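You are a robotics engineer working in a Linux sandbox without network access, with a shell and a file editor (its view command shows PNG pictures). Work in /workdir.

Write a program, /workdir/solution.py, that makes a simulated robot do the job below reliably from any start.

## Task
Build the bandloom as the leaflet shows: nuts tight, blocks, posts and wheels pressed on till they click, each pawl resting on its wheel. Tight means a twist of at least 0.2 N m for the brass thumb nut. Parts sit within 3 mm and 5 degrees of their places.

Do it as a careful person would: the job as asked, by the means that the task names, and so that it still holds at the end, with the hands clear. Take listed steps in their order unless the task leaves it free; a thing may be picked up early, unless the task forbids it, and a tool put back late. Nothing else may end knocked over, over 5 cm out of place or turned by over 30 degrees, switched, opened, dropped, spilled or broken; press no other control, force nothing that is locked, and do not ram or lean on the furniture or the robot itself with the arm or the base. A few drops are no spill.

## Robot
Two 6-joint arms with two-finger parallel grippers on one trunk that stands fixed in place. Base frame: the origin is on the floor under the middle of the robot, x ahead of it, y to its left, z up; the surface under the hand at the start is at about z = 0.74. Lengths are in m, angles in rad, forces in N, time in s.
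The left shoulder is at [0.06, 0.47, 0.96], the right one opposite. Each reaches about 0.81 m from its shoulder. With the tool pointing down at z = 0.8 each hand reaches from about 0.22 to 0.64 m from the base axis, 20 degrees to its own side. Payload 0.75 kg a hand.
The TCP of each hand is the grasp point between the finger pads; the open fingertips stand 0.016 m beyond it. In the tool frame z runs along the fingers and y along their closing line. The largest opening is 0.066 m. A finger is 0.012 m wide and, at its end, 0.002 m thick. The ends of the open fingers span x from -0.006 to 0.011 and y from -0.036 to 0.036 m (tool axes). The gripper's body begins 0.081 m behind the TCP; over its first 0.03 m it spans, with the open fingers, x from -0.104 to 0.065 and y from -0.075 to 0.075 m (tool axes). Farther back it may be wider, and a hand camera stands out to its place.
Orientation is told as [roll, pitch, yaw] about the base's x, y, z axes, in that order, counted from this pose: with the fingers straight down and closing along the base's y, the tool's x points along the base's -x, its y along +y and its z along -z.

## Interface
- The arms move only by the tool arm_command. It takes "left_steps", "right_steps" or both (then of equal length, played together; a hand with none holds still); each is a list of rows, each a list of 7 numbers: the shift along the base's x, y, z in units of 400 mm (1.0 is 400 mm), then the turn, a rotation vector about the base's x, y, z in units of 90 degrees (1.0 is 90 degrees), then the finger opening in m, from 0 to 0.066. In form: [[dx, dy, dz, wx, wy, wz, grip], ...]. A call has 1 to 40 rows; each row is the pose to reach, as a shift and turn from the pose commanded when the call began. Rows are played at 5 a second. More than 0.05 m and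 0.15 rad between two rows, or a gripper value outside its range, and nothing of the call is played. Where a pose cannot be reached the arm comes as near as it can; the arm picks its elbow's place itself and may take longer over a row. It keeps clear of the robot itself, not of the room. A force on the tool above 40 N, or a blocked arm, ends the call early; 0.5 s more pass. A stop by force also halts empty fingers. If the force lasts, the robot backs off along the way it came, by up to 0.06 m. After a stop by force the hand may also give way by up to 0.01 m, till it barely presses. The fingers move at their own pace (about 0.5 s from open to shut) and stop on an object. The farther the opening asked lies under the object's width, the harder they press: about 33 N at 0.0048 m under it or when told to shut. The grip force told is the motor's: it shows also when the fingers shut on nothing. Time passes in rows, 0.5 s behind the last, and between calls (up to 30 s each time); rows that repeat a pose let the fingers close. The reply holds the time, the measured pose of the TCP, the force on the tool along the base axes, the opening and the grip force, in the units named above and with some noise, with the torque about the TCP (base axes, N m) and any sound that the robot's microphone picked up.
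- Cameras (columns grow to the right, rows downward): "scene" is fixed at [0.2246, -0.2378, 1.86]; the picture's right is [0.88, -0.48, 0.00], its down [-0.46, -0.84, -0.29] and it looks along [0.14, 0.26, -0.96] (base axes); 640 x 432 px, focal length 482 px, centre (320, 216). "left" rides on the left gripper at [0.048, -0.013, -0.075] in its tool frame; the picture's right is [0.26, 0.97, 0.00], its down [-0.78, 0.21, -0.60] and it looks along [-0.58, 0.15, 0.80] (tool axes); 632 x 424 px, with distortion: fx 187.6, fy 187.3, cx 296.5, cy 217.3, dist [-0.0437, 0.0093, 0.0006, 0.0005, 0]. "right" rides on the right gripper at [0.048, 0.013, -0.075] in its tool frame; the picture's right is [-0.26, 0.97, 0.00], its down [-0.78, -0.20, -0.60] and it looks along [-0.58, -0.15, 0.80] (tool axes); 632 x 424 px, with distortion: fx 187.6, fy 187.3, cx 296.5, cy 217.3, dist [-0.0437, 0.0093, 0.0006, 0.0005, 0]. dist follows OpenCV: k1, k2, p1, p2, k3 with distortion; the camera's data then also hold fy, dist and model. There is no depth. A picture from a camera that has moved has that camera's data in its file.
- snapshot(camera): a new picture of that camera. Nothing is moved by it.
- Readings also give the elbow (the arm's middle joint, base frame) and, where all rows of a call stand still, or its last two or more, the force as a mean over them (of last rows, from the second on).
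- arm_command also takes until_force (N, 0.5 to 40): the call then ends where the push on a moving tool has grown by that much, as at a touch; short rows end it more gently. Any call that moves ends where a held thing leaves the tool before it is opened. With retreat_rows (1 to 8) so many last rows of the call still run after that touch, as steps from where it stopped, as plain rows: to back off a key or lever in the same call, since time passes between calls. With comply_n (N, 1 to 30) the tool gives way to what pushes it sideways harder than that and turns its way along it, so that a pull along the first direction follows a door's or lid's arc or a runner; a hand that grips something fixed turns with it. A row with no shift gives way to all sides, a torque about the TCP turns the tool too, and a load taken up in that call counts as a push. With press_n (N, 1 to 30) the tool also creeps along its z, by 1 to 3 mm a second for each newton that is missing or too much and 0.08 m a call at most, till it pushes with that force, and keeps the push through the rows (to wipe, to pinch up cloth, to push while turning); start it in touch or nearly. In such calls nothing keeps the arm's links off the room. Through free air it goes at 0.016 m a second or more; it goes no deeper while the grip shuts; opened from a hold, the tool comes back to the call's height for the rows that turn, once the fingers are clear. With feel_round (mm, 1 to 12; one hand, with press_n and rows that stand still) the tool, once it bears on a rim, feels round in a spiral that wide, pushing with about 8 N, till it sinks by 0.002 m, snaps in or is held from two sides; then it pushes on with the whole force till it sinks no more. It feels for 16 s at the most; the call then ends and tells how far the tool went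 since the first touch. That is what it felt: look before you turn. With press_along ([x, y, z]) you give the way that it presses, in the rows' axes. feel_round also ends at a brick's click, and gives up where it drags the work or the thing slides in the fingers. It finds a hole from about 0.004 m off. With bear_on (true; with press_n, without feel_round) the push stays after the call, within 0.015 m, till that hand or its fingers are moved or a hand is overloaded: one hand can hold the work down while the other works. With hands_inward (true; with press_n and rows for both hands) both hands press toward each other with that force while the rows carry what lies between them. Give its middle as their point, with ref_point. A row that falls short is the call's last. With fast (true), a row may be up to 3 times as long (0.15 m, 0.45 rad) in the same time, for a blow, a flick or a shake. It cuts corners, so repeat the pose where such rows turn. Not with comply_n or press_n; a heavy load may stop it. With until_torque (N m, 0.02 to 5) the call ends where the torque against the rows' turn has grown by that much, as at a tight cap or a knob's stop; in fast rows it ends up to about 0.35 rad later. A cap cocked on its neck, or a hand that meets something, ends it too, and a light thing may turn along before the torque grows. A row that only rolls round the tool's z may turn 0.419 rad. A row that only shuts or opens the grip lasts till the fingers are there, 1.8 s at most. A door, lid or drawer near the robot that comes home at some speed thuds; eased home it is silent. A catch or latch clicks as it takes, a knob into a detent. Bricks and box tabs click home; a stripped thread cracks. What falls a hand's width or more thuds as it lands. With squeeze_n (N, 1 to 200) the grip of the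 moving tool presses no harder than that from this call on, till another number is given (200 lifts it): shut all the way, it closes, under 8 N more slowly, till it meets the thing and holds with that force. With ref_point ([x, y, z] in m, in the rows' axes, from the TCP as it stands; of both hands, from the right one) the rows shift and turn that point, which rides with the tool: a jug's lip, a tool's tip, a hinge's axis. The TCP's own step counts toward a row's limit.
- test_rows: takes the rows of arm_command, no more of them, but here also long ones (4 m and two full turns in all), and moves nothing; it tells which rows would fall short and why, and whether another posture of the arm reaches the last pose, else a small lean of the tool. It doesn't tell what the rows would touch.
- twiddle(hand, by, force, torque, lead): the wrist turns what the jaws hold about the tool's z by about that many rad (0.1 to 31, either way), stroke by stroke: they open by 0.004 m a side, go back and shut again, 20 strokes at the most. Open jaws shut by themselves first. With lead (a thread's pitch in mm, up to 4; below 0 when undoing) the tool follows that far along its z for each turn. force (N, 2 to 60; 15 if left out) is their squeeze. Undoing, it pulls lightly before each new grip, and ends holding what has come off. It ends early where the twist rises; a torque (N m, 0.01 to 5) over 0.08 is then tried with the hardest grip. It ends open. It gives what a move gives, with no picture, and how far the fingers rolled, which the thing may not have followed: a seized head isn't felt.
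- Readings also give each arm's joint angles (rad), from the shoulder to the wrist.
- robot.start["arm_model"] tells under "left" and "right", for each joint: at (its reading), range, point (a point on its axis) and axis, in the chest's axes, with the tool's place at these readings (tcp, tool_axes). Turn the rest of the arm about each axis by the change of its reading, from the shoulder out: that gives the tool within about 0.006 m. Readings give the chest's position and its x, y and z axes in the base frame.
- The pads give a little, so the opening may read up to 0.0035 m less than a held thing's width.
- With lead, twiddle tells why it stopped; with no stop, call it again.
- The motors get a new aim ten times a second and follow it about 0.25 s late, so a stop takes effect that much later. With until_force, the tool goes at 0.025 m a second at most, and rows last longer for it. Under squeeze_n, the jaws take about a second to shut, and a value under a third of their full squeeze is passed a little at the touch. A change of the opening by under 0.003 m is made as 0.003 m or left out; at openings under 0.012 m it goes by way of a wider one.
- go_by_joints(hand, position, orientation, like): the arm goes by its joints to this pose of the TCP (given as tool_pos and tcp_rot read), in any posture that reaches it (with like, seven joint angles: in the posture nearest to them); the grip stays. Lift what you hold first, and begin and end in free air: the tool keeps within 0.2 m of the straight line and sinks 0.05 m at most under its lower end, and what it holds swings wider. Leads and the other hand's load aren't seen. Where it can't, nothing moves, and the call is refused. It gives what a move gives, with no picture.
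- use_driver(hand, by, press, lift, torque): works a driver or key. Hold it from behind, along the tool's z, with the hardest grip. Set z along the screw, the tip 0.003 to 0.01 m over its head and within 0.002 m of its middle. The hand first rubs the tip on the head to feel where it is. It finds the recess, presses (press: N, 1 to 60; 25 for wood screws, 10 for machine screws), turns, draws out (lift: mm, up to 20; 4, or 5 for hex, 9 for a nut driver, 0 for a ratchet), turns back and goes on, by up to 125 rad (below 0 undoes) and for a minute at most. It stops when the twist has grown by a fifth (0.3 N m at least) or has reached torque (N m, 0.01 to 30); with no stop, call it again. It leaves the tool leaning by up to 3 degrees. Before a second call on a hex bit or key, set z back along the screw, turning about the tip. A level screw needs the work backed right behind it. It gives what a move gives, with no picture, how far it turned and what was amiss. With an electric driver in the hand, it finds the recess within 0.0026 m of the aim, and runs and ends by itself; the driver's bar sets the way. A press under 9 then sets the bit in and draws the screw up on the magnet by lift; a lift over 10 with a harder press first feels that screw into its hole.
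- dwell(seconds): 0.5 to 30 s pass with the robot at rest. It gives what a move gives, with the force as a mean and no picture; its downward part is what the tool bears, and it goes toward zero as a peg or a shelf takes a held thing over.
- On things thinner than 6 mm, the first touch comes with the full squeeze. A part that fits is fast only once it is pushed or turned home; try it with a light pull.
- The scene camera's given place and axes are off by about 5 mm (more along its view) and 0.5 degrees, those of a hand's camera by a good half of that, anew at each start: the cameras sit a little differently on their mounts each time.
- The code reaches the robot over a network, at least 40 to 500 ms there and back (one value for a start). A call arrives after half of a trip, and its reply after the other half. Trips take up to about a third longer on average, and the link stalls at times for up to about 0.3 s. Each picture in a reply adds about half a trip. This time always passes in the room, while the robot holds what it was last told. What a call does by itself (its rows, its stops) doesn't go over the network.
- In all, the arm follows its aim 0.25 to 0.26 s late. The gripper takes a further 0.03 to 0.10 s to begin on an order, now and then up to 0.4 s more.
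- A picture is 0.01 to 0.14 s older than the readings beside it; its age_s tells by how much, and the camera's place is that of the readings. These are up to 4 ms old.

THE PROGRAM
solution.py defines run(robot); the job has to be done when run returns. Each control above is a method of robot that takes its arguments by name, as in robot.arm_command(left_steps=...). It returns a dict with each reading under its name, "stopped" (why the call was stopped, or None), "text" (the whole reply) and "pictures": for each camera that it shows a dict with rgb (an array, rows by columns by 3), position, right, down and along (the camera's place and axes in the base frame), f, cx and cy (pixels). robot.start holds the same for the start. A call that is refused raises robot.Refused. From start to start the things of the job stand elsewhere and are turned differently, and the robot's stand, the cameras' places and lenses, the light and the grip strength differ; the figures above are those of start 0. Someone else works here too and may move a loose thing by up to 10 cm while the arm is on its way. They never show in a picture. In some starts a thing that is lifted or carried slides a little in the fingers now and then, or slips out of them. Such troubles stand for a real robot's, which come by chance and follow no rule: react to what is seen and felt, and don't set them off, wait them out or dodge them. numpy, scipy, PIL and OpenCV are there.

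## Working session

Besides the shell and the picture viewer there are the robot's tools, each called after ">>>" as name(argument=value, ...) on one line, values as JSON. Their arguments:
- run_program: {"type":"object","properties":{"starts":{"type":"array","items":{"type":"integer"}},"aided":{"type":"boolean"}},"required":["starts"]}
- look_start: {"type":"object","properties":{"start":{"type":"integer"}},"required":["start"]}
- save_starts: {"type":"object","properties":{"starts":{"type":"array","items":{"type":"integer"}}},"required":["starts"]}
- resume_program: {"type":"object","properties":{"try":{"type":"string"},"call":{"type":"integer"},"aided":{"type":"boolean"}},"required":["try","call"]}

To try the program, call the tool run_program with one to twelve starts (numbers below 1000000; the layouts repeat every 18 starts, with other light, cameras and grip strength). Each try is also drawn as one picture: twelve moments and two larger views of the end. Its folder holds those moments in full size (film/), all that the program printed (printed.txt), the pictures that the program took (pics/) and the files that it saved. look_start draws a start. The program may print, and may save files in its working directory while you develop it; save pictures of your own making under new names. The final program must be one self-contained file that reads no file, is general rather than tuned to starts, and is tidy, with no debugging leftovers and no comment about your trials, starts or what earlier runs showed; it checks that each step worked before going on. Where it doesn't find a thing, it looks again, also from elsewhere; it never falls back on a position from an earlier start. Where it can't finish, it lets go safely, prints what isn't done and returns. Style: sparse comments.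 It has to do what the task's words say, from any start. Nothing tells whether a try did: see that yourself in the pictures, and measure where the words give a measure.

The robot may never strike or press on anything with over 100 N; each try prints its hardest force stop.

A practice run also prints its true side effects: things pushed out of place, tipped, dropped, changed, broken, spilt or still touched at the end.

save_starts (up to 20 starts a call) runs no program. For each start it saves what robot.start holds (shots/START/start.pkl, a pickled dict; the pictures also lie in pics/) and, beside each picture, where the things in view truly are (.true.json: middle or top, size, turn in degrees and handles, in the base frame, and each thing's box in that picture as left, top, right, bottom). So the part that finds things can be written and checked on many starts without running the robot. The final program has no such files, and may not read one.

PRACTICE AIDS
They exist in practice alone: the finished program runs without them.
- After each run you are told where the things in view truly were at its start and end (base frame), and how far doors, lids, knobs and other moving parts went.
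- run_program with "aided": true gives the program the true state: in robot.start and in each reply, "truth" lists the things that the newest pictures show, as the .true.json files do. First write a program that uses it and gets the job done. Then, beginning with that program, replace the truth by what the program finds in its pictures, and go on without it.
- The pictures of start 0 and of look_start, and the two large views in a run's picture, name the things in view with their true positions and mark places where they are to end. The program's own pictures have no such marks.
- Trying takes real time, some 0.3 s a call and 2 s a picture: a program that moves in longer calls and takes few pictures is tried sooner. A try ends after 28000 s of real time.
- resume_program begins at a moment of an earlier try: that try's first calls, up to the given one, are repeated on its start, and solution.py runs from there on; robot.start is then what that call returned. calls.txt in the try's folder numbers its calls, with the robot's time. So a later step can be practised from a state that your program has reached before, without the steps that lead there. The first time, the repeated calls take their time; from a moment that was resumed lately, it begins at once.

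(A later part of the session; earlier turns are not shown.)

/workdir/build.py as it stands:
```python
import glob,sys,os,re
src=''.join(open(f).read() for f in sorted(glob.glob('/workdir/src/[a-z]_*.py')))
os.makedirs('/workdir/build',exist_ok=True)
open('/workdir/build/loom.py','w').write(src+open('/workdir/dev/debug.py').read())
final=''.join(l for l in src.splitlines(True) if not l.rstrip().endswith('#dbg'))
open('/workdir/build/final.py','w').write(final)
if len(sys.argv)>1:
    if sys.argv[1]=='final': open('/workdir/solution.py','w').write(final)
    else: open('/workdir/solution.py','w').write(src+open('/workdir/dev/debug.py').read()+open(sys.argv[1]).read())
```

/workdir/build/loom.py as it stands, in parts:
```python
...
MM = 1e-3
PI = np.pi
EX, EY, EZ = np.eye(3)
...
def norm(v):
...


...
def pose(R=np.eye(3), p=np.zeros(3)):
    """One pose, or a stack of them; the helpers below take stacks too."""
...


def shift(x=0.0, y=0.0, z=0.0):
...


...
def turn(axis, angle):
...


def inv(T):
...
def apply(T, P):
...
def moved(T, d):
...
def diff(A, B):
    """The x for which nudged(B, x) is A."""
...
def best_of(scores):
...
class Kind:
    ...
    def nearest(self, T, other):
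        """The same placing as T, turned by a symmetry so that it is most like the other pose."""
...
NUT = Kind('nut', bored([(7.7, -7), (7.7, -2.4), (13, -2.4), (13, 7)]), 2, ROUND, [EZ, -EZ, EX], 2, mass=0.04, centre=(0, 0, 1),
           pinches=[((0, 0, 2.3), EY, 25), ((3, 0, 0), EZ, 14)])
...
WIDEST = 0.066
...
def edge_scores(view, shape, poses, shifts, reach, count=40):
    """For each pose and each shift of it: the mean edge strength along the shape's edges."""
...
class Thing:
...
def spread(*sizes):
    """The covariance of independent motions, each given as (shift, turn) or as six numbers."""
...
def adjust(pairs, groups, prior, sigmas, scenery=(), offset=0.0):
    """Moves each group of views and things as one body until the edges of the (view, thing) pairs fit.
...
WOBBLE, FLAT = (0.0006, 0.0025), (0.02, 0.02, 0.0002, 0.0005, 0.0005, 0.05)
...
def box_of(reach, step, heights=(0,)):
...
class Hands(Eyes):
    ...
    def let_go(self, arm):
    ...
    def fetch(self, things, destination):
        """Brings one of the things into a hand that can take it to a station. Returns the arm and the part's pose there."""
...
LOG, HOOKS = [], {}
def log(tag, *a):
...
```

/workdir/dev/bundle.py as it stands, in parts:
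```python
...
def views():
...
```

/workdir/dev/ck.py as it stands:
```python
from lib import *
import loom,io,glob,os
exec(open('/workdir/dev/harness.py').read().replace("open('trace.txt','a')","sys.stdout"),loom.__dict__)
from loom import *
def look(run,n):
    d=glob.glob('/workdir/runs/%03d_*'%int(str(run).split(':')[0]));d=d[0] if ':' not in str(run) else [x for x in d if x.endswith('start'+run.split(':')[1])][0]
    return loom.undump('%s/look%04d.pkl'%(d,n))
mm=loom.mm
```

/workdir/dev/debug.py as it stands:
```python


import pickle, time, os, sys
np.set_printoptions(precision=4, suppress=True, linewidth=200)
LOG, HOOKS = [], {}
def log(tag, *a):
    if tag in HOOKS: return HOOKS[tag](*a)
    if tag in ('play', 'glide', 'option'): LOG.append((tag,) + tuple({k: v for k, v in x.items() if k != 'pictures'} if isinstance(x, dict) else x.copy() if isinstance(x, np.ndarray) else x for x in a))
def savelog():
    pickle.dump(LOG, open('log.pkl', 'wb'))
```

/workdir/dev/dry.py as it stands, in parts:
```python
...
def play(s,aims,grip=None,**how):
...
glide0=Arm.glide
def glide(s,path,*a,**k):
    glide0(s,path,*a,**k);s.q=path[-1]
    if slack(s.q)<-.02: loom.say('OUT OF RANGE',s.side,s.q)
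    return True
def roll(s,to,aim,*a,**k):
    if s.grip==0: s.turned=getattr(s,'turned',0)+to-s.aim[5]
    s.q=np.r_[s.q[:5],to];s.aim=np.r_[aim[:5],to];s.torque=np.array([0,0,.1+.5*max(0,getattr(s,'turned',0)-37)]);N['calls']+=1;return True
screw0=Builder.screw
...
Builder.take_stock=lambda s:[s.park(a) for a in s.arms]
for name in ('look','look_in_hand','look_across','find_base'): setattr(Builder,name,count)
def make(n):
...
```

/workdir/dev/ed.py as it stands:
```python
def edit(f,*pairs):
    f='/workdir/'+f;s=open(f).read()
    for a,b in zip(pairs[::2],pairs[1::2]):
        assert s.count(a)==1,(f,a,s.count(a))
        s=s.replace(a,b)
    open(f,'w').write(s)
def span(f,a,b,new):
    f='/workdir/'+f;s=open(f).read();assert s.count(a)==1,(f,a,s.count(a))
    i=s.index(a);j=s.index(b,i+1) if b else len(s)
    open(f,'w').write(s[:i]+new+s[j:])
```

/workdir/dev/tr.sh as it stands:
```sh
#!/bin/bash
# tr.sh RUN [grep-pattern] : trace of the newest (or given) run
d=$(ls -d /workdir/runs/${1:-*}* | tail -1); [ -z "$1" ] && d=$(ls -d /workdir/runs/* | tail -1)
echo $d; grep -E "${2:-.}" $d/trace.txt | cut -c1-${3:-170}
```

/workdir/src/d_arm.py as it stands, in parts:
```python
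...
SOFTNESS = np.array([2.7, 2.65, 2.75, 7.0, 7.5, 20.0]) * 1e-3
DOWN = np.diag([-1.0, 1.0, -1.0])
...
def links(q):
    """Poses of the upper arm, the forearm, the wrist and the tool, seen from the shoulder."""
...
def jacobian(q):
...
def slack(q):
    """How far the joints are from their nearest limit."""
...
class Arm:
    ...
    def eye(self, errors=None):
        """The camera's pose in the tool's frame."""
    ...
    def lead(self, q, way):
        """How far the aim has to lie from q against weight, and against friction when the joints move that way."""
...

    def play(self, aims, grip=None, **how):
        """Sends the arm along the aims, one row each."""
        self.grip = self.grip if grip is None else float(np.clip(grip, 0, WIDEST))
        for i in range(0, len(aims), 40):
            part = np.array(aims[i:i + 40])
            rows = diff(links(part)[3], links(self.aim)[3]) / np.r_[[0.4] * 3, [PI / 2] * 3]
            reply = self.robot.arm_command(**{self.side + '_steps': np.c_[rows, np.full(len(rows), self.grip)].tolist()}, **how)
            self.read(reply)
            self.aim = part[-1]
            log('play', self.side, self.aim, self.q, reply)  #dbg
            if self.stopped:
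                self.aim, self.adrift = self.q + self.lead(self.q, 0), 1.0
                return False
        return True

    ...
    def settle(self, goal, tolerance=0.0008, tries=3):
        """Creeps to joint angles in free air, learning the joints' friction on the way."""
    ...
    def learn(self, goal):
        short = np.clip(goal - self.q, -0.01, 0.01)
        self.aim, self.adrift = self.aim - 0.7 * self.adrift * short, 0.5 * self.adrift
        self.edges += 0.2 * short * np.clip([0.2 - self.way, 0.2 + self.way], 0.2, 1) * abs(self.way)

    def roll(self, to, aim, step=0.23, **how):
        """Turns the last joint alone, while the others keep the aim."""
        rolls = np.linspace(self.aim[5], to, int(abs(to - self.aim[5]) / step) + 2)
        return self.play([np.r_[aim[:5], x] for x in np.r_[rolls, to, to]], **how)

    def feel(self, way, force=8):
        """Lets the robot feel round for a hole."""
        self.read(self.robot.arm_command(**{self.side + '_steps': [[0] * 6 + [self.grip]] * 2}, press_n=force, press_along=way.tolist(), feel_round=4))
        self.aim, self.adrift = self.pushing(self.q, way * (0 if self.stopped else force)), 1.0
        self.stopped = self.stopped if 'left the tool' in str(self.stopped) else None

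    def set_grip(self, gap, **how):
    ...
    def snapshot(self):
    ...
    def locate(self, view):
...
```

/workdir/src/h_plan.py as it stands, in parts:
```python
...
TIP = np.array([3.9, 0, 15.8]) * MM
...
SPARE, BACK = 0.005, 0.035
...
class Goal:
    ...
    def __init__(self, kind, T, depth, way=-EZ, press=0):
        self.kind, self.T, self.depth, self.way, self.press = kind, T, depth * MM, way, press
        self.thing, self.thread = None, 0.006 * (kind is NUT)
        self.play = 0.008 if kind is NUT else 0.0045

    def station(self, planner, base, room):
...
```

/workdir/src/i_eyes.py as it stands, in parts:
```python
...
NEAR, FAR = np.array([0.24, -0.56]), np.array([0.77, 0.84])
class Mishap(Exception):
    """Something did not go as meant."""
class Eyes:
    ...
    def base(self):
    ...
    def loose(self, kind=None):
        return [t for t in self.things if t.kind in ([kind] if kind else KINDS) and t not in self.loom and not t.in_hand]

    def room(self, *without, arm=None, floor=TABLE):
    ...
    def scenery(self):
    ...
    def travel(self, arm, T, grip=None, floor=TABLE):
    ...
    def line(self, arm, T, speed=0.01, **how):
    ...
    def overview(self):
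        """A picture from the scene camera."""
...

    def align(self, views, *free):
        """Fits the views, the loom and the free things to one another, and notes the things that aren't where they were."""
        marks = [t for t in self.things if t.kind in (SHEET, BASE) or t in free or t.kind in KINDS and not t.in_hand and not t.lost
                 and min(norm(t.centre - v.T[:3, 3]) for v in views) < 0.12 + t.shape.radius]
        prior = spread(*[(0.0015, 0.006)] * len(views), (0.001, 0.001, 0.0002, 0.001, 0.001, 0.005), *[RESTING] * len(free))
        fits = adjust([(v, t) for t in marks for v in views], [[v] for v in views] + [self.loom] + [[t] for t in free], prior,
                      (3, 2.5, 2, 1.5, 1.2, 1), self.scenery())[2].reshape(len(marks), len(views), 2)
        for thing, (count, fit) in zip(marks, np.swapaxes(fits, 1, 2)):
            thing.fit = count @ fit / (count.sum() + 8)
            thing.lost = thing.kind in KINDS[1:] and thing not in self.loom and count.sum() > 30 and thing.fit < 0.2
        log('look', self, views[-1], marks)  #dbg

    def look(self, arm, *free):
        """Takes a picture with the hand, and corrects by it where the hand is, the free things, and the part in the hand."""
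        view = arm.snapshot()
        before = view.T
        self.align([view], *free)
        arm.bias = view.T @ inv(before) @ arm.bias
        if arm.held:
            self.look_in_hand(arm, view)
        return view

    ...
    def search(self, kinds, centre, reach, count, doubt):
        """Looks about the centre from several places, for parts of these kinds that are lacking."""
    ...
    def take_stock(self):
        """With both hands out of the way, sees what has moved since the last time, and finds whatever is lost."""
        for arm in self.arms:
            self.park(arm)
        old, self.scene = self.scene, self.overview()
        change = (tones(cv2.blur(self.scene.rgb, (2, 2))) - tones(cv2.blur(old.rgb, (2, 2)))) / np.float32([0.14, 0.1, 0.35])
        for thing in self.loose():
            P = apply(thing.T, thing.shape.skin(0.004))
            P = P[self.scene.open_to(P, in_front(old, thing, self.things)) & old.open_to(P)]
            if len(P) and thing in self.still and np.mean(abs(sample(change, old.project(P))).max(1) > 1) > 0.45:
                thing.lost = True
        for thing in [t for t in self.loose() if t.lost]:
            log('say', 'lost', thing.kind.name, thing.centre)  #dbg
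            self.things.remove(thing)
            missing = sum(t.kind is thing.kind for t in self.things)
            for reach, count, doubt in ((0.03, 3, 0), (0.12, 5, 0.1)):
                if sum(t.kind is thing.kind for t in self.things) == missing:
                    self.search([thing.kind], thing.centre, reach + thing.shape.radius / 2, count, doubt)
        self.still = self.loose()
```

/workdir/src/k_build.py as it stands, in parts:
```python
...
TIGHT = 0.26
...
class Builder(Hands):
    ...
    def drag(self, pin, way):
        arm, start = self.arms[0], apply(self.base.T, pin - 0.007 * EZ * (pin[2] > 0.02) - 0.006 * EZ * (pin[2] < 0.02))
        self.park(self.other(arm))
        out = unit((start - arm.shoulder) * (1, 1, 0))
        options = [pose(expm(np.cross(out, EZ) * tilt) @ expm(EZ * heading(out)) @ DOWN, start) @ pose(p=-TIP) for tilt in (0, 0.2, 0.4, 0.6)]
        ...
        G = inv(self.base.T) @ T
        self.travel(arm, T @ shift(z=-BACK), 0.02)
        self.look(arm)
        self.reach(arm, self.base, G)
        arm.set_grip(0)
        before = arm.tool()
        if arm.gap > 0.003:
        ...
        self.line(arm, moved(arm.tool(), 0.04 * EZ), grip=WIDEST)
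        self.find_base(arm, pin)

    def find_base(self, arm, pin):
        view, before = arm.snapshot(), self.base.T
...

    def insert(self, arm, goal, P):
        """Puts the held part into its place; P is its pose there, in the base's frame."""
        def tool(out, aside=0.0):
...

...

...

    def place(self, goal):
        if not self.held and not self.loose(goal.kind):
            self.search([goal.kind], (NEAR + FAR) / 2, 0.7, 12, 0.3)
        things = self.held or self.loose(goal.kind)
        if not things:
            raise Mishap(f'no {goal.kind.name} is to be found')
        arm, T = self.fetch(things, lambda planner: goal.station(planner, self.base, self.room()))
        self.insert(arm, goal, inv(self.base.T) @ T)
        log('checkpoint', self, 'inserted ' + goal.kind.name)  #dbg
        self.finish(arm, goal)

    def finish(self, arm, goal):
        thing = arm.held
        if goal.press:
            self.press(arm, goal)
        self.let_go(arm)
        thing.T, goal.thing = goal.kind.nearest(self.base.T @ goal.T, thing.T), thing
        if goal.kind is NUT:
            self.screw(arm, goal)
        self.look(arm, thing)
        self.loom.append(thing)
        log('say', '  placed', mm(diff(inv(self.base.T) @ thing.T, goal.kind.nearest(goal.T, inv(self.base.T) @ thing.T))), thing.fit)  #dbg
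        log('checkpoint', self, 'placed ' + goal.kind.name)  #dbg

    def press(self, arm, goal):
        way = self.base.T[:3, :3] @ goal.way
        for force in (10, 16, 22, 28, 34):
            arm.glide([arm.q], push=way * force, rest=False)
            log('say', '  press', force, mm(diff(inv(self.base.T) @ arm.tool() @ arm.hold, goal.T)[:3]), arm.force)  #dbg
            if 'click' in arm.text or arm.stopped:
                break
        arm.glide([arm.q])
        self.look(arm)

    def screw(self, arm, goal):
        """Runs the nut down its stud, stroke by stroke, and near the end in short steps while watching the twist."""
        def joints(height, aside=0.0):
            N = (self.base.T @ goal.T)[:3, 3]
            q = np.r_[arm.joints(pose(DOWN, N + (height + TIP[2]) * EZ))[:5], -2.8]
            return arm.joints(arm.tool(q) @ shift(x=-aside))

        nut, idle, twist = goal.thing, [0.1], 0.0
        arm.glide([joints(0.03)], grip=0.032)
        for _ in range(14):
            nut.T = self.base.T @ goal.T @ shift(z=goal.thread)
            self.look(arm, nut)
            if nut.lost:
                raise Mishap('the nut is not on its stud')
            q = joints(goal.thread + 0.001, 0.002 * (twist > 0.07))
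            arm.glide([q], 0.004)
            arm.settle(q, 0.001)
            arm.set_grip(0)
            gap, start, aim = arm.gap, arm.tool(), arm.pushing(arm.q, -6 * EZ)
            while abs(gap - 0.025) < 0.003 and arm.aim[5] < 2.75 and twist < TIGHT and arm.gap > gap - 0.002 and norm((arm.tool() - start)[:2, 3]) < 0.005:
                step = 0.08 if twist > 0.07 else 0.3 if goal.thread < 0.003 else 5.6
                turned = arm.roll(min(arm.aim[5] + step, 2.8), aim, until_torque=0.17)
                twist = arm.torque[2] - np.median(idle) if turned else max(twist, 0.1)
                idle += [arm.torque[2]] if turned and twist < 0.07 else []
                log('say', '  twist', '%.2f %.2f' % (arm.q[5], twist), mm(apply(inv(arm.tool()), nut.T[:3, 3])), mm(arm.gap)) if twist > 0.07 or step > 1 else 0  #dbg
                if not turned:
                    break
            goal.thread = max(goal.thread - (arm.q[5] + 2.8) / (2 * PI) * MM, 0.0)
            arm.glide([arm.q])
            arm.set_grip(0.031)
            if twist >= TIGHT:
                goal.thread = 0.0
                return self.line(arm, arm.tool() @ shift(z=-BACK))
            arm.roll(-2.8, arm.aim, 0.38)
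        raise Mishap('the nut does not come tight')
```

```bash
cd /workdir; grep -n "FLAT" src/*.py | head -3; cat > /tmp/e.py <<'EOF'
import sys; sys.path.insert(0,'dev')
from ed import *
edit('src/d_arm.py',"""        self.grip = self.grip if grip is None else float(np.clip(grip, 0, WIDEST))
        for i in range(0, len(aims), 40):
""","""        self.grip = self.grip if grip is None else float(np.clip(grip, 0, WIDEST))
        T = links(np.array([self.aim, *aims]))[3]
        steps = np.linalg.norm(diff(T[1:], T[:-1]).reshape(-1, 2, 3), axis=2) / (0.047, 0.41 if 'rolling' in how else 0.142)
        aims = np.concatenate([np.linspace(a, b, int(n) + 2)[1:] for a, b, n in zip([self.aim, *aims], aims, steps.max(1))])
        how.pop('rolling', None)
        for i in range(0, len(aims), 40):
""")
edit('src/d_arm.py',"            part = np.array(aims[i:i + 40])\n","            part = aims[i:i + 40]\n")
edit('src/d_arm.py',"    def play(self, aims, grip=None, **how):","    def play(self, aims, grip=None, widest_turn=0.142, **how):")
edit('src/d_arm.py',"(0.047, 0.41 if 'rolling' in how else 0.142)","(0.047, widest_turn)")
edit('src/d_arm.py',"        how.pop('rolling', None)\n","")
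edit('src/d_arm.py',"""        self.edges += 0.2 * short * np.clip([0.2 - self.way, 0.2 + self.way], 0.2, 1) * abs(self.way)
""","""        self.edges = np.clip(self.edges + 0.2 * short * np.clip([0.2 - self.way, 0.2 + self.way], 0.2, 1) * abs(self.way), -0.006, 0.006)
""")
span('src/d_arm.py',"    def roll(self, to, aim","    def feel(",'''    def roll(self, to):
        """Turns the last joint alone."""
        rolls = np.linspace(self.aim[5], to, int(abs(to - self.aim[5]) / 0.38) + 2)
        return self.play([np.r_[self.aim[:5], x] for x in np.r_[rolls[1:], to]], widest_turn=0.41)

    def sweep(self, path, force, **how):
        """Follows close joint waypoints, one a row, with a steady push."""
        way = np.clip(np.gradient(path, axis=0) / 0.0002, -1, 1)
        aims = path + self.lead(path, way) + SOFTNESS * (force @ jacobian(path)[:, :3])
        return self.play([*aims[1:], aims[-1]], **how)

''')
span('src/k_build.py','    def screw(self, arm, goal):',None,'''    def screw(self, arm, goal):
        """Runs the nut down its stud, stroke by stroke, and near the end in short steps while watching the twist."""
        def joints(rolls, height=0.0):
            level = pose(DOWN, (self.base.T @ goal.T)[:3, 3] + (goal.thread + height) * EZ)
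            return arm.joints(level @ turn(EZ, rolls - arm.joints(level)[5]) @ pose(p=-TIP))

        nut, idle, twist = goal.thing, [0.1], 0.0
        for _ in range(14):
            arm.glide([joints(arm.q[5], 0.013)], grip=0.032)
            arm.roll(-2.8)
            nut.T = self.base.T @ goal.T @ shift(z=goal.thread)
            self.look(arm, nut)
            if nut.lost:
                raise Mishap('the nut is not on its stud')
            arm.glide([joints(-2.8, 0.006), joints(-2.8)], 0.004)
            arm.settle(joints(-2.8), 0.001)
            arm.set_grip(0)
            gap, start, roll = arm.gap, apply(arm.tool(), TIP), -2.8
            while abs(gap - 0.025) < 0.003 and roll < 2.75 and twist < TIGHT and arm.gap > 0.023 and norm(apply(arm.tool(), TIP) - start) < 0.006:
                step = min(0.08 if twist > 0.07 else 0.28 if goal.thread < 0.003 else 5.6, 2.8 - roll)
                path, roll = joints(np.linspace(roll, roll + step, int(step / 0.14) + 2)), roll + step
                turned = arm.sweep(path, -6 * EZ, **{'until_torque': 0.2} if step > 1 else {})
                twist = arm.torque[2] - np.median(idle) if turned else max(twist, 0.1)
                idle += [arm.torque[2]] if turned and twist < 0.07 else []
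                log('say', '  twist', '%.2f %.2f' % (arm.q[5], twist), mm(apply(inv(arm.tool()), nut.T[:3, 3])), mm(arm.gap)) if twist > 0.07 or step > 1 else 0  #dbg
                if not turned:
                    break
            goal.thread = max(goal.thread - (arm.q[5] + 2.8) / (2 * PI) * MM, 0.0)
            arm.glide([arm.q])
            arm.set_grip(0.032)
            if twist >= TIGHT:
                goal.thread = 0.0
                return self.line(arm, arm.tool() @ shift(z=-BACK))
        raise Mishap('the nut does not come tight')
''')
span('src/k_build.py','    def find_base(self, arm, pin):','    def insert(','')
edit('src/k_build.py',"        self.find_base(arm, pin)\n","        self.find_loom(arm.snapshot(), 0.024)\n        self.look(arm)\n")
edit('src/i_eyes.py',"    def align(self, views, *free):",'''    def find_loom(self, view, reach):
        """Seeks the loom within the reach of where it was, and moves it if it fits clearly better elsewhere."""
        def fitted(motion):
            loom = [Thing(t.kind, motion @ t.T) for t in self.loom]
            count, fit = adjust([(view, t) for t in loom[:3]], [loom], spread(FLAT), (4, 3, 2, 2, 1.5, 1.2), others + loom)[2].T
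            return count @ fit / (count.sum() + 20), loom

        centre, others = pose(p=self.base.T[:3, 3]), [t for t in self.scenery() if t not in self.loom]
        step = 0.012 if hasattr(view, 'arm') else reach
        motions = moved(centre @ turn(EZ, np.arange(-7, 8) * reach)[:, None] @ inv(centre), box_of(reach, step)).reshape(-1, 4, 4)
        shifts = box_of(step / 2, 0.003)
        i, j = best_of(sum(edge_scores(view, t.shape, motions @ t.T, shifts, 3, 80) for t in self.loom[:3]))
        (kept, near), (fit, far) = fitted(np.eye(4)), fitted(moved(motions[i], shifts[j]))
        loom = far if fit > kept + 0.05 else near
        log('say', '  loom fit %.2f %.2f' % (kept, fit), mm(diff(loom[0].T, self.base.T)))  #dbg
        if hasattr(view, 'arm') or abs(loom[0].T - self.base.T)[:2].max(0) @ (0.15, 0, 0, 1) > 0.004:
            for thing, found in zip(self.loom, loom):
                thing.T = found.T

    def align(self, views, *free):''')
edit('src/i_eyes.py',"""        before = view.T
        self.align([view], *free)
        arm.bias""","""        before, poses = view.T, [t.T for t in free]
        if self.align([view], *free) < 0.33:
            view.T = before
            for thing, T in zip(free, poses):
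                thing.T = T
            self.find_loom(view, 0.024)
            self.align([view], *free)
        arm.bias""")
edit('src/i_eyes.py',"""        log('look', self, views[-1], marks)  #dbg
""","""        log('look', self, views[-1], marks)  #dbg
        count, fit = fits[[t in self.loom[:3] for t in marks]].reshape(-1, 2).T
        log('say', '  loom %d %.2f' % (count.sum(), count @ fit / (count.sum() + 1)))  #dbg
        return (count @ fit + 30) / (count.sum() + 30)
""")
edit('src/i_eyes.py','''and notes the things that aren't where they were."""''','''and notes the things that aren't where they were.

        Returns how well the loom fits.
        """''')
edit('src/i_eyes.py',"        old, self.scene = self.scene, self.overview()\n","        old, self.scene = self.scene, self.overview()\n        self.find_loom(self.scene, 0.04)\n")
edit('src/i_eyes.py',"and t not in self.loom and not t.in_hand]","and t not in self.loom and not t.in_hand]")
span('src/k_build.py',"    def place(self, goal):","    def press(",'''    def place(self, goal):
        if not goal.thing:
            if not self.held and not self.loose(goal.kind):
                self.search([goal.kind], (NEAR + FAR) / 2, 0.7, 12, 0.3)
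            things = self.held or self.loose(goal.kind)
            if not things:
                raise Mishap(f'no {goal.kind.name} is to be found')
            arm, T = self.fetch(things, lambda planner: goal.station(planner, self.base, self.room()))
            self.insert(arm, goal, inv(self.base.T) @ T)
            log('checkpoint', self, 'inserted ' + goal.kind.name)  #dbg
            self.finish(arm, goal)
        elif goal.kind is NUT:
            T = pose(DOWN, goal.thing.centre + 0.04 * EZ)
            arm = max(self.arms, key=lambda arm: slack(np.r_[arm.joints(T)[:5], 0]))
            self.travel(arm, T, 0.032)
            self.screw(arm, goal)
        goal.done = True

    def finish(self, arm, goal):
        thing = arm.held
        if goal.press:
            self.press(arm, goal)
        self.let_go(arm)
        thing.T, goal.thing = goal.kind.nearest(self.base.T @ goal.T, thing.T), thing
        if goal.kind is NUT:
            self.loom.append(thing)
            self.screw(arm, goal)
            self.loom.remove(thing)
        self.look(arm, thing)
        log('say', '  placed', mm(diff(inv(self.base.T) @ thing.T, goal.kind.nearest(goal.T, inv(self.base.T) @ thing.T))), '%.2f' % thing.fit)  #dbg
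        thing.T = goal.kind.nearest(self.base.T @ goal.T, thing.T)
        self.loom.append(thing)
        log('checkpoint', self, 'placed ' + goal.kind.name)  #dbg

''')
edit('src/k_build.py',"""            self.look(arm, nut)
            if nut.lost:
                raise Mishap('the nut is not on its stud')
""","""            self.look(arm)
""")
edit('src/h_plan.py',"self.thing, self.thread = None, 0.006 * (kind is NUT)","self.thing, self.done, self.thread = None, False, 0.006 * (kind is NUT)")
edit('dev/dry.py',"def roll(s,to,aim,*a,**k):\n","def sweep(s,path,*a,**k):\n    return roll(s,path[-1][5],path[-1])\nArm.sweep=sweep\ndef roll(s,to,aim=None,*a,**k):\n    aim=s.aim if aim is None else aim\n")
edit('dev/dry.py',"s.q=np.r_[s.q[:5],to];","s.q=np.r_[aim[:5] if s.grip==0 else s.q[:5],to];")
edit('dev/dry.py',"'find_base'","'find_loom'")
edit('dev/dry.py',"glide0(s,path,*a,**k);s.q=path[-1]","glide0(s,path,*a,**k);s.q=s.aim=path[-1]")
EOF
python /tmp/e.py; python build.py dev/x_j.py; cd dev; cat > t.py <<'EOF'
from ck import *
import time
loom.HOOKS['look']=lambda *a:0
for n in (409,418,266):
    try: job,view=look(34,n)
    except Exception as e: print(n,e);continue
    t=time.time();view.arm.locate(view);print(job.align([view]));job.find_loom(view,.024);print(job.align([view]),time.time()-t,job.base.T[:2,3])
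t=time.time();job.find_loom(job.scene,.04);print(time.time()-t)
EOF
python t.py; python dry.py 0
```

```text
src/e_calibrate.py:5:WOBBLE, FLAT = (0.0006, 0.0025), (0.02, 0.02, 0.0002, 0.0005, 0.0005, 0.05)
src/e_calibrate.py:96:    prior = block_diag(*priors, spread((0.006, 0.01), *[FLAT if t.kind in (SHEET, PLATE, BASE) else (0.004, 0.05) for t in marks]))
src/k_build.py:90:        adjust([(view, self.base)], [self.loom], spread(FLAT), (6, 5, 4, 3, 2, 1.5), self.scenery())
[0]   loom 735 0.26
0.2876383286384853
0 45s 705 5611 202 base [0.449 0.109] -97 str 3.8 site 5 closes 37 oor 0 []Traceback (most recent call last):
  File "/workdir/dev/t.py", line 7, in <module>
    t=time.time();view.arm.locate(view);print(job.align([view]));job.find_loom(view,.024);print(job.align([view]),time.time()-t,job.base.T[:2,3])
                                                                 ~~~~~~~~~~~~~^^^^^^^^^^^
  File "/workdir/build/loom.py", line 1756, in find_loom
    motions = moved(centre @ turn(EZ, np.arange(-7, 8) * reach)[:, None] @ inv(centre), box_of(reach, step)).reshape(-1, 4, 4)
              ~~~~~^^^^^^^^^^^^^^^^^^^^^^^^^^^^^^^^^^^^^^^^^^^^^^^^^^^^^^^^^^^^^^^^^^^^^^^^^^^^^^^^^^^^^^^^^
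  File "/workdir/build/loom.py", line 74, in moved
    return pose(T[..., :3, :3], T[..., :3, 3] + d)
  File "/workdir/build/loom.py", line 47, in pose
    T[..., :3, :3], T[..., :3, 3], T[..., 3, 3] = R, p, 1
                    ~^^^^^^^^^^^^
ValueError: could not broadcast input array from shape (15,25,3) into shape (15,1,3)
```

```bash
cd /workdir; cat > /tmp/e.py <<'EOF'
import sys; sys.path.insert(0,'dev')
from ed import *
edit('src/i_eyes.py',"motions = moved(centre @ turn(EZ, np.arange(-7, 8) * reach)[:, None] @ inv(centre), box_of(reach, step)).reshape(-1, 4, 4)","motions = (pose(p=box_of(reach, step))[:, None] @ centre @ turn(EZ, np.arange(-7, 8) * reach) @ inv(centre)).reshape(-1, 4, 4)")
EOF
python /tmp/e.py; sed -n 42,48p build/loom.py; python build.py dev/x_j.py; cd dev; python t.py
```

```text
def pose(R=np.eye(3), p=np.zeros(3)):
    """One pose, or a stack of them; the helpers below take stacks too."""
    p = np.asarray(p)
    T = np.zeros(max(R.shape[:-2], p.shape[:-1], key=len) + (4, 4))
    T[..., :3, :3], T[..., :3, 3], T[..., 3, 3] = R, p, 1
    return T
[0]   loom 735 0.26
0.2876383286384853
[0]   loom fit 0.27 0.62 -5.0 8.8 -0.8 0.8 -1.8 10.8
[0]   loom 784 0.64
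0.6517926593036882 0.25348949432373047 [0.4378 0.1188]
[0]   loom 733 0.25
0.2842255226865959
[0]   loom fit 0.28 0.61 -6.8 9.1 -1.2 1.5 -1.7 5.4
[0]   loom 786 0.62
0.6373528978129133 0.23717117309570312 [0.4357 0.1186]
266 [Errno 2] No such file or directory: '/workdir/runs/034_start0/look0266.pkl'
[0]   loom fit 0.53 0.75 8.4 -5.2 0.1 0.1 0.0 7.5
0.2188735008239746
```

```bash
cd /workdir; sed -i 's/if self.align(\[view\], \*free) < 0.33:/if self.align([view], *free) < 0.42:/' src/i_eyes.py; python build.py dev/x_j.py
```

```text
(no output)
```

>>> resume_program(try="030_start0", call=263)

```text
start 0: the program ran to its end; ended at 1953 s after 666 calls; force stops 0; side effects: none; picture: runs/035_start0/film.png
truly, at the start (base frame, m): band loom base middle [0.53, 0.092, 0.779], turned -90.0 degrees; eared loom side middle [0.431, 0.501, 0.793], turned 174.0 degrees; plain loom side middle [0.495, 0.367, 0.786], turned 180.0 degrees; notched brace middle [0.559, -0.226, 0.76], turned 0.0 degrees; round warp beam middle [0.558, -0.109, 0.771], turned -90.0 degrees; notched brace middle [0.593, -0.264, 0.76], turned -4.0 degrees; round warp beam middle [0.558, -0.171, 0.771], turned -90.0 degrees; orange pawl middle [0.357, -0.269, 0.755], turned 180.0 degrees; orange pawl middle [0.394, -0.363, 0.752], turned -107.0 degrees; white rigid heddle middle [0.555, 0.289, 0.794], turned -90.0 degrees; yellow weft bobbin middle [0.444, -0.389, 0.755], turned 178.0 degrees; brass thumb nut middle [0.359, 0.233, 0.756], turned 171.0 degrees; brass thumb nut middle [0.311, 0.344, 0.749], turned 175.0 degrees; black ratchet wheel middle [0.313, 0.107, 0.762], turned 105.0 degrees; black ratchet wheel middle [0.334, -0.192, 0.763], turned -144.0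 degrees; bearing block middle [0.38, -0.073, 0.756], turned 170.0 degrees
truly, at the end (base frame, m): band loom base middle [0.44, 0.122, 0.779], turned -91.0 degrees; eared loom side middle [0.354, 0.124, 0.809], turned -91.0 degrees; plain loom side middle [0.477, 0.122, 0.802], turned 89.0 degrees; notched brace middle [0.421, 0.177, 0.806], turned -1.0 degrees; round warp beam middle [0.409, 0.007, 0.816], turned -91.0 degrees; notched brace middle [0.42, 0.067, 0.806], turned 179.0 degrees; round warp beam middle [0.413, 0.237, 0.816], turned 89.0 degrees; orange pawl middle [0.357, -0.27, 0.755], turned 180.0 degrees; orange pawl middle [0.394, -0.365, 0.751], turned -107.0 degrees; white rigid heddle middle [0.555, 0.289, 0.794], turned -90.0 degrees; yellow weft bobbin middle [0.444, -0.389, 0.755], turned 178.0 degrees; brass thumb nut middle [0.46, 0.122, 0.782], turned 126.0 degrees; black ratchet wheel middle [0.445, 0.607, 0.754], turned 178.0 degrees; black ratchet wheel middle [0.334, -0.193, 0.763], turned -144.0 degrees; bearing block middle [0.5, 0.007, 0.839], turned -90.0 degrees; bearing block middle [0.5, 0.237, 0.84], turned -91.0 degrees
```

```bash
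cd /workdir; dev/tr.sh "" . 130 | grep -v "  loom [0-9]" | grep -v "hold " | cut -c1-125 | awk '/twist/{n++; if (n>40) next} {print}' | head -230
```

```text
/workdir/runs/035_start0
[275]   twist 2.80 -0.04 4.1 -0.5 15.3 23.9
[287]   twist 2.80 0.01 4.5 -0.5 15.0 23.9
[299]   twist 2.80 -0.05 5.1 -0.2 14.2 23.9
[311]   twist 2.80 0.01 4.4 -0.4 13.8 23.9
[394]   twist 2.22 0.28 4.7 -0.1 14.8 23.9
[398]   placed 0.1 -0.4 0.2 -1.2 -10.5 0.0 0.51
[398] == checkpoint 397 placed nut cpu 2
[400]   loom fit 0.77 0.77 -0.3 1.2 0.0 0.1 0.1 -2.3
[400] plan nut 6.2 ['L25', 'R14', 'L25']
[402]   seen 1.2 -0.2 -0.1 -1.5 3.0 -1.9 fit 0.59
[404]   seen 0.5 0.4 -0.1 9.2 -8.2 10.5 fit 0.62
[410]   close left nut miss -0.2 1.0 -3.5 -1.2 2.8 1.0 gap 24.3 25.0 32.9
[412] == checkpoint 411 holding nut cpu 6
[412] plan nut 6.2 ['L24', 'R25', 'L25']
[416]   across fit 0.65
[420]   close right nut miss 0.5 0.7 -0.0 -4.4 4.1 -3.8 gap 25.8 25.0 32.9
[424] == checkpoint 423 holding nut cpu 7
[424] plan nut 3.0 ['R26', 'L25']
[428]   across fit 0.58
[434]   close left nut miss 1.0 3.8 3.2 -8.6 5.7 -5.5 gap 23.9 25.0 33.1
[438] == checkpoint 437 holding nut cpu 8
[438] plan nut 0.3 ['L24']
[445]   hover 0.5 -0.3 12.1 -1.7 0.3 -1.6
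[446]   tap 0.9 -0.9 5.8 -1.9 1.8 -0.6 [-2.6  0.8  2.5]
[447]   tap 0.9 -0.7 5.8 -3.6 -2.3 -4.3 [-3.7  1.3 10.6]
[447] == checkpoint 447 inserted nut cpu 8
[457]   twist 2.80 -0.03 3.7 -0.8 14.8 23.9
[467]   twist 2.80 -0.01 4.4 -0.5 14.5 23.9
[479]   twist 2.79 0.01 1.9 -0.4 15.4 23.9
[491]   twist 2.80 0.01 2.7 -0.4 15.4 23.9
[575]   twist 2.24 0.08 5.3 -1.3 14.3 23.9
[576]   twist 2.30 0.13 5.2 -1.3 14.3 23.9
[577]   twist 2.39 0.17 5.1 -1.1 14.4 23.9
[578]   twist 2.46 0.27 5.1 -1.0 14.4 23.9
[582]   placed -0.1 -0.3 0.3 4.8 -3.6 -0.0 0.64
[582] == checkpoint 581 placed nut cpu 10
[584]   loom fit 0.76 0.76 -0.5 0.2 0.0 0.1 0.1 2.5
[584] plan brace 3.5 ['R11', 'L11']
[586]   seen 0.2 0.4 -0.0 13.0 -0.2 -3.4 fit 0.77
[588]   seen -0.2 -0.2 -0.1 -7.9 -6.5 2.0 fit 0.80
[591]   close right brace miss -0.0 0.7 -0.3 0.2 -2.2 6.6 gap 11.0 11.4 32.8
[593] == checkpoint 592 holding brace cpu 11
[593] plan brace 2.7 ['R11', 'L11']
[598]   across fit 0.74
[604]   close left brace miss 0.5 -0.3 0.1 2.4 0.3 2.4 gap 11.0 11.4 32.5
[608] == checkpoint 607 holding brace cpu 12
[608] plan brace 0.3 ['L11']
[615]   hover -0.5 0.2 20.8 1.9 2.9 0.9
[616]   tap -0.1 0.1 9.1 -7.3 2.9 -2.4 [ 0.1 -0.8 -2.3]
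[617]   tap 0.2 0.0 1.8 -3.4 4.6 -1.3 [ 7.2 -3.6  2.2]
[617] == checkpoint 617 inserted brace cpu 12
[620]   placed 0.3 0.4 0.2 12.0 -16.5 -2.2 0.79
[620] == checkpoint 619 placed brace cpu 12
[622]   loom fit 0.75 0.75 0.4 -0.9 0.1 0.1 0.1 4.8
[622] plan brace 3.3 ['R11', 'L11']
[624]   seen 0.4 -1.2 -0.2 -18.3 -3.0 -7.4 fit 0.66
[626]   seen -0.1 1.4 0.1 32.2 -4.4 3.3 fit 0.67
[632]   close right brace miss -0.5 0.3 0.2 -0.4 1.9 0.3 gap 11.0 11.4 33.1
[634] == checkpoint 633 holding brace cpu 13
[634] plan brace 2.5 ['R11', 'L11']
[638]   across fit 0.74
[644]   close left brace miss 0.7 -1.8 -0.4 -0.4 -2.1 2.5 gap 11.0 11.4 33.0
[648] == checkpoint 647 holding brace cpu 14
[648] plan brace 0.1 ['L11']
[656]   hover 1.1 1.3 21.9 2.7 -5.8 -1.3
[657]   tap -1.0 -0.6 11.1 -5.0 3.8 -1.5 [-2.1  2.1 -1.6]
[658]   tap 1.9 -0.2 3.4 -3.2 -2.4 0.1 [-2.9  1.9 -2.3]
[659]   tap 2.8 0.6 0.5 1.4 -6.7 -1.2 [-3.6  2.   5.3]
[659] == checkpoint 659 inserted brace cpu 15
[662]   placed 1.1 0.1 -0.0 8.8 -15.6 0.8 0.61
[662] == checkpoint 661 placed brace cpu 15
[664]   loom fit 0.75 0.75 0.6 0.8 0.1 0.1 0.0 0.1
[664] plan beam 2.4 ['R28', 'L28']
[666]   seen -0.3 -0.1 -0.1 2.1 0.5 1.2 fit 0.75
[668]   seen 0.3 0.0 0.1 2.4 4.5 -0.2 fit 0.77
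[674]   close right beam miss 0.1 0.7 0.3 -3.1 2.9 0.2 gap 26.6 28.4 33.0
[676] == checkpoint 675 holding beam cpu 16
[676] plan beam 2.3 ['R27', 'L28']
[681]   across fit 0.67
[687]   close left beam miss 2.5 1.5 -0.0 -6.2 2.6 1.6 gap 26.6 28.4 33.1
[692] == checkpoint 691 holding beam cpu 17
[692] plan beam 0.1 ['L27']
[698]   hover 0.3 -0.3 32.0 -1.4 -1.8 -1.2
[699]   tap 0.7 0.4 21.8 -3.0 -0.5 -0.7 [ 2.4 -1.6 -1.5]
[700]   tap 1.2 1.8 12.1 1.3 -0.9 -4.9 [ 0.2 -0.1 -2.6]
[701]   tap 0.8 0.5 2.0 -3.9 2.4 -0.7 [ 1.8 -1.7 -2.2]
[702]   tap 1.0 1.0 1.2 -2.3 -3.9 -4.6 [-1.7  0.2  4.3]
[702] == checkpoint 702 inserted beam cpu 17
[705]   placed -0.1 -0.8 0.2 -13.1 -0.0 -3.6 0.67
[705] == checkpoint 704 placed beam cpu 17
[707]   loom fit 0.75 0.75 -0.9 -1.7 0.0 -0.0 -0.0 -0.1
[707] plan beam 0.1 ['R28']
[709]   seen -0.5 0.1 0.0 -0.7 -2.2 2.9 fit 0.77
[711]   seen -0.1 0.2 -0.0 -0.1 5.7 0.7 fit 0.76
[717]   close right beam miss 1.6 -1.8 -1.4 3.8 2.7 -4.2 gap 27.0 28.4 33.2
[719] == checkpoint 718 holding beam cpu 18
[719] plan beam 0.1 ['R27']
[726]   hover -0.1 1.0 31.0 0.8 2.6 1.2
[727]   tap -0.7 1.2 24.9 7.7 4.4 3.1 [-0.5 -1.6 -0.7]
[728]   tap -1.1 1.0 17.4 6.0 5.9 -0.1 [-1.2 -2.3 -4.2]
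[729]   tap -1.3 1.1 12.6 6.0 6.6 -1.5 [-0.5 -1.1 -2.2]
[730]   tap -1.1 1.3 5.5 4.0 5.9 -1.5 [2.6 3.4 0.3]
[731]   tap -1.3 1.2 1.0 5.9 8.1 1.8 [2.8 4.4 2. ]
[731] == checkpoint 731 inserted beam cpu 19
[734]   placed 0.5 -0.6 0.1 -10.1 0.0 2.5 0.74
[734] == checkpoint 733 placed beam cpu 19
[736]   loom fit 0.75 0.75 0.3 0.7 0.0 0.0 -0.0 0.2
[736] plan block 3.2 ['R27', 'L13']
[738]   seen 0.1 -1.4 -0.2 -9.5 -11.4 9.2 fit 0.76
[740]   seen 0.3 0.2 -0.1 -4.7 -28.1 -3.4 fit 0.77
[745]   close right block miss -0.1 0.1 -0.2 -0.3 -0.8 1.2 gap 27.0 27.4 32.4
[747] == checkpoint 746 holding block cpu 20
[747] plan block 3.2 ['R27', 'L13']
[751]   across fit 0.67
[757]   close left block miss -0.9 -1.5 -0.8 -2.4 -3.0 -2.7 gap 12.9 13.4 33.1
[761] == checkpoint 760 holding block cpu 20
[761] plan block 0.1 ['L13']
[768]   hover -1.0 0.3 20.0 -0.4 2.0 3.7
[769]   tap 3.7 0.4 12.3 0.9 -4.4 -2.0 [-0.9 -0.5 -2. ]
[770]   tap 3.6 1.7 8.6 5.5 -5.6 1.7 [ 1.7 -1.5  4.6]
[771]   tap 3.2 2.5 6.5 11.9 -7.7 -0.3 [ 1.7 -2.   3.6]
[772]   >> arm_command  the left tool went since the first touch: [-0.0072, 0.0038, -0.0024]
[773]   felt 0.3 -1.1 3.6 59.1 -50.3 0.9
[774]   tap -1.1 -4.2 3.8 -1.7 3.0 -1.1 [ 2.1 -1.4  3.5]
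[774] == checkpoint 774 inserted block cpu 21
[775]   press 10 -1.8 -5.7 3.0 [ 7.1 -3.8  6.8]
[776]   press 16 -1.9 -5.7 2.8 [10.7 -6.  13.5]
[777]   press 22 -2.1 -5.9 2.8 [11.1 -5.7 16.3]
[778]   press 28 -2.0 -5.9 2.9 [ 7.2 -4.  16.5]
[779]   press 34 -2.2 -6.1 2.8 [11.1 -7.  20.6]
[784]   placed -1.0 1.9 0.1 -14.3 -10.2 -67.1 0.22
[784] == checkpoint 783 placed block cpu 22
[787]   loom fit 0.76 0.76 0.5 -0.6 0.0 0.1 0.0 5.2
[787] plan block 4.9 ['R12', 'L13']
[789]   seen 0.3 -0.5 -0.2 -32.2 -9.9 -6.9 fit 0.76
[791]   seen 0.2 0.0 -0.2 -21.0 -25.4 -7.6 fit 0.75
[797]   close right block miss 0.2 0.1 0.2 -2.9 3.3 -1.0 gap 11.0 11.8 33.1
[799] == checkpoint 798 holding block cpu 23
[799] plan block 3.5 ['R11', 'L13']
[803]   across fit 0.68
[808]   close left block miss 0.3 0.3 0.3 0.6 -1.5 -1.5 gap 12.9 13.4 33.1
[812] == checkpoint 811 holding block cpu 23
[812] plan block 1.1 ['L13']
[819]   hover 0.0 -1.2 19.9 2.1 -1.2 -2.8
[820]   tap 0.7 0.6 9.4 -1.9 2.7 2.8 [1.8 0.3 0.2]
[821]   tap 1.3 0.1 2.5 -3.8 -3.0 2.3 [-2.8  3.8  2.8]
[822]   tap 1.4 0.3 2.2 -2.8 -10.5 0.4 [0.7 0.1 5.4]
[822] == checkpoint 822 inserted block cpu 24
[823]   press 10 1.5 -0.2 2.3 [-4.8  4.5 11.7]
[824]   press 16 1.2 -0.4 2.2 [-0.6  0.7 15.1]
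[825]   press 22 1.0 -0.6 1.7 [-1.6  2.4 18.3]
[826]   >> arm_command  heard: snap
[826]   press 28 1.2 -0.1 1.0 [ 5.2 -2.7 23.5]
[827]   press 34 1.3 -0.4 0.7 [ 3.9 -2.2 24.4]
[832]   placed 0.6 0.3 -0.0 33.4 9.4 2.8 0.53
[832] == checkpoint 831 placed block cpu 24
[834]   loom fit 0.76 0.76 1.1 1.4 0.1 0.0 -0.0 -0.8
[834] plan block 4.1 ['R27', 'L13']
[836]   seen -0.1 -0.0 -0.1 15.2 10.7 1.1 fit 0.75
[838]   seen 0.0 -0.0 -0.1 2.1 20.0 -6.4 fit 0.76
[842]   close right block miss 0.3 0.7 0.7 -2.5 2.4 0.3 gap 27.0 27.4 33.2
[844] == checkpoint 843 holding block cpu 25
[844] plan block 2.8 ['R27', 'L13']
[848]   across fit 0.65
[854]   close left block miss 2.5 -0.0 2.2 -4.8 8.4 0.9 gap 12.9 13.4 32.8
[858] == checkpoint 857 holding block cpu 25
[858] plan block 0.2 ['L13']
[865]   hover -0.2 -0.2 19.8 2.1 2.3 -5.2
[866]   tap -0.7 0.3 17.8 2.9 -4.0 5.2 [-3.8  4.1 12.4]
[867]   >> arm_command stopped in row 2 (left hand): it sank and bears again, or is held from two sides; the commanded pose i
[868]   felt -3.2 -5.1 11.5 28.3 -51.4 23.6
[869]   tap -1.1 -1.8 8.4 -6.2 2.6 2.2 [-5.7  3.2 10. ]
[870]   tap -0.8 -0.7 5.1 -2.3 2.1 2.5 [-3.9  3.1 10.2]
[871]   tap -0.9 -0.2 4.2 1.4 -4.2 2.3 [-6.7  4.8 16.6]
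[871] == checkpoint 871 inserted block cpu 26
[872]   press 10 -0.5 1.1 4.2 [ 1.  -0.6 16.6]
[873]   press 16 -0.5 1.3 4.1 [ 2.3  0.2 18.7]
[874]   >> arm_command  heard: snap
[874]   press 22 -0.5 1.4 3.8 [ 0.6 -1.  21. ]
[875]   press 28 -0.5 1.4 3.8 [ 0.5  0.1 25.8]
[876]   press 34 -0.6 1.4 3.7 [-0.9 -2.1 26.6]
[877]   >> arm_command  heard: pop
[881]   placed 1.1 -0.1 0.3 -23.3 31.0 -11.0 0.63
[881] == checkpoint 880 placed block cpu 26
[884]   loom fit 0.76 0.76 -0.3 0.7 0.1 0.1 -0.0 7.9
[884] plan block 4.7 ['R12', 'L13']
[886]   seen -2.1 0.2 -0.0 -12.7 23.7 -6.9 fit 0.56
[888]   seen 0.0 0.2 -0.1 -11.4 24.3 -17.3 fit 0.67
[891]   close right block miss -0.4 0.1 -0.7 -5.9 -0.6 2.9 gap 11.0 11.8 33.1
[893] == checkpoint 892 holding block cpu 27
[893] plan block 2.4 ['R11', 'L13']
[897]   across fit 0.62
[901]   close left block miss 0.7 0.3 -0.4 -3.5 1.7 -0.9 gap 12.9 13.4 33.1
[905] == checkpoint 904 holding block cpu 28
[905] plan block 0.2 ['L13']
[913]   hover 0.6 -1.2 22.3 0.5 -3.1 -2.1
[914]   tap 1.9 -0.6 16.6 3.6 -6.8 5.0 [ 1.2 -2.7  0.3]
[915]   tap 2.2 -1.2 8.6 -0.9 -7.0 -1.3 [-1.7  1.  -0.3]
[916]   tap 2.2 -0.8 6.7 3.0 -9.9 1.9 [-4.1  6.  -0.3]
[917]   >> arm_command stopped in row 2 (left hand): it sank and bears again, or is held from two sides; the commanded pose i
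[918]   felt 1.1 1.2 2.3 18.4 -8.9 12.8
[919]   tap 1.8 0.5 2.4 3.5 -13.7 0.2 [-0.5 -0.7  6. ]
[919] == checkpoint 919 inserted block cpu 28
[920]   press 10 1.7 0.4 2.1 [ 0.5 -1.4 15.1]
[921]   press 16 1.7 0.4 1.8 [-1.2  2.3 18.5]
[922]   >> arm_command  heard: snap
[922]   press 22 1.4 0.3 1.1 [-0.1  0.5 21. ]
[923]   press 28 1.6 0.3 0.1 [ 3.1 -4.  24.1]
[924]   press 34 1.5 0.1 -3.4 [-2.8  6.6 24.8]
[929]   placed -0.1 0.5 0.1 -6.6 -40.2 -21.6 0.60
[929] == checkpoint 928 placed block cpu 29
```

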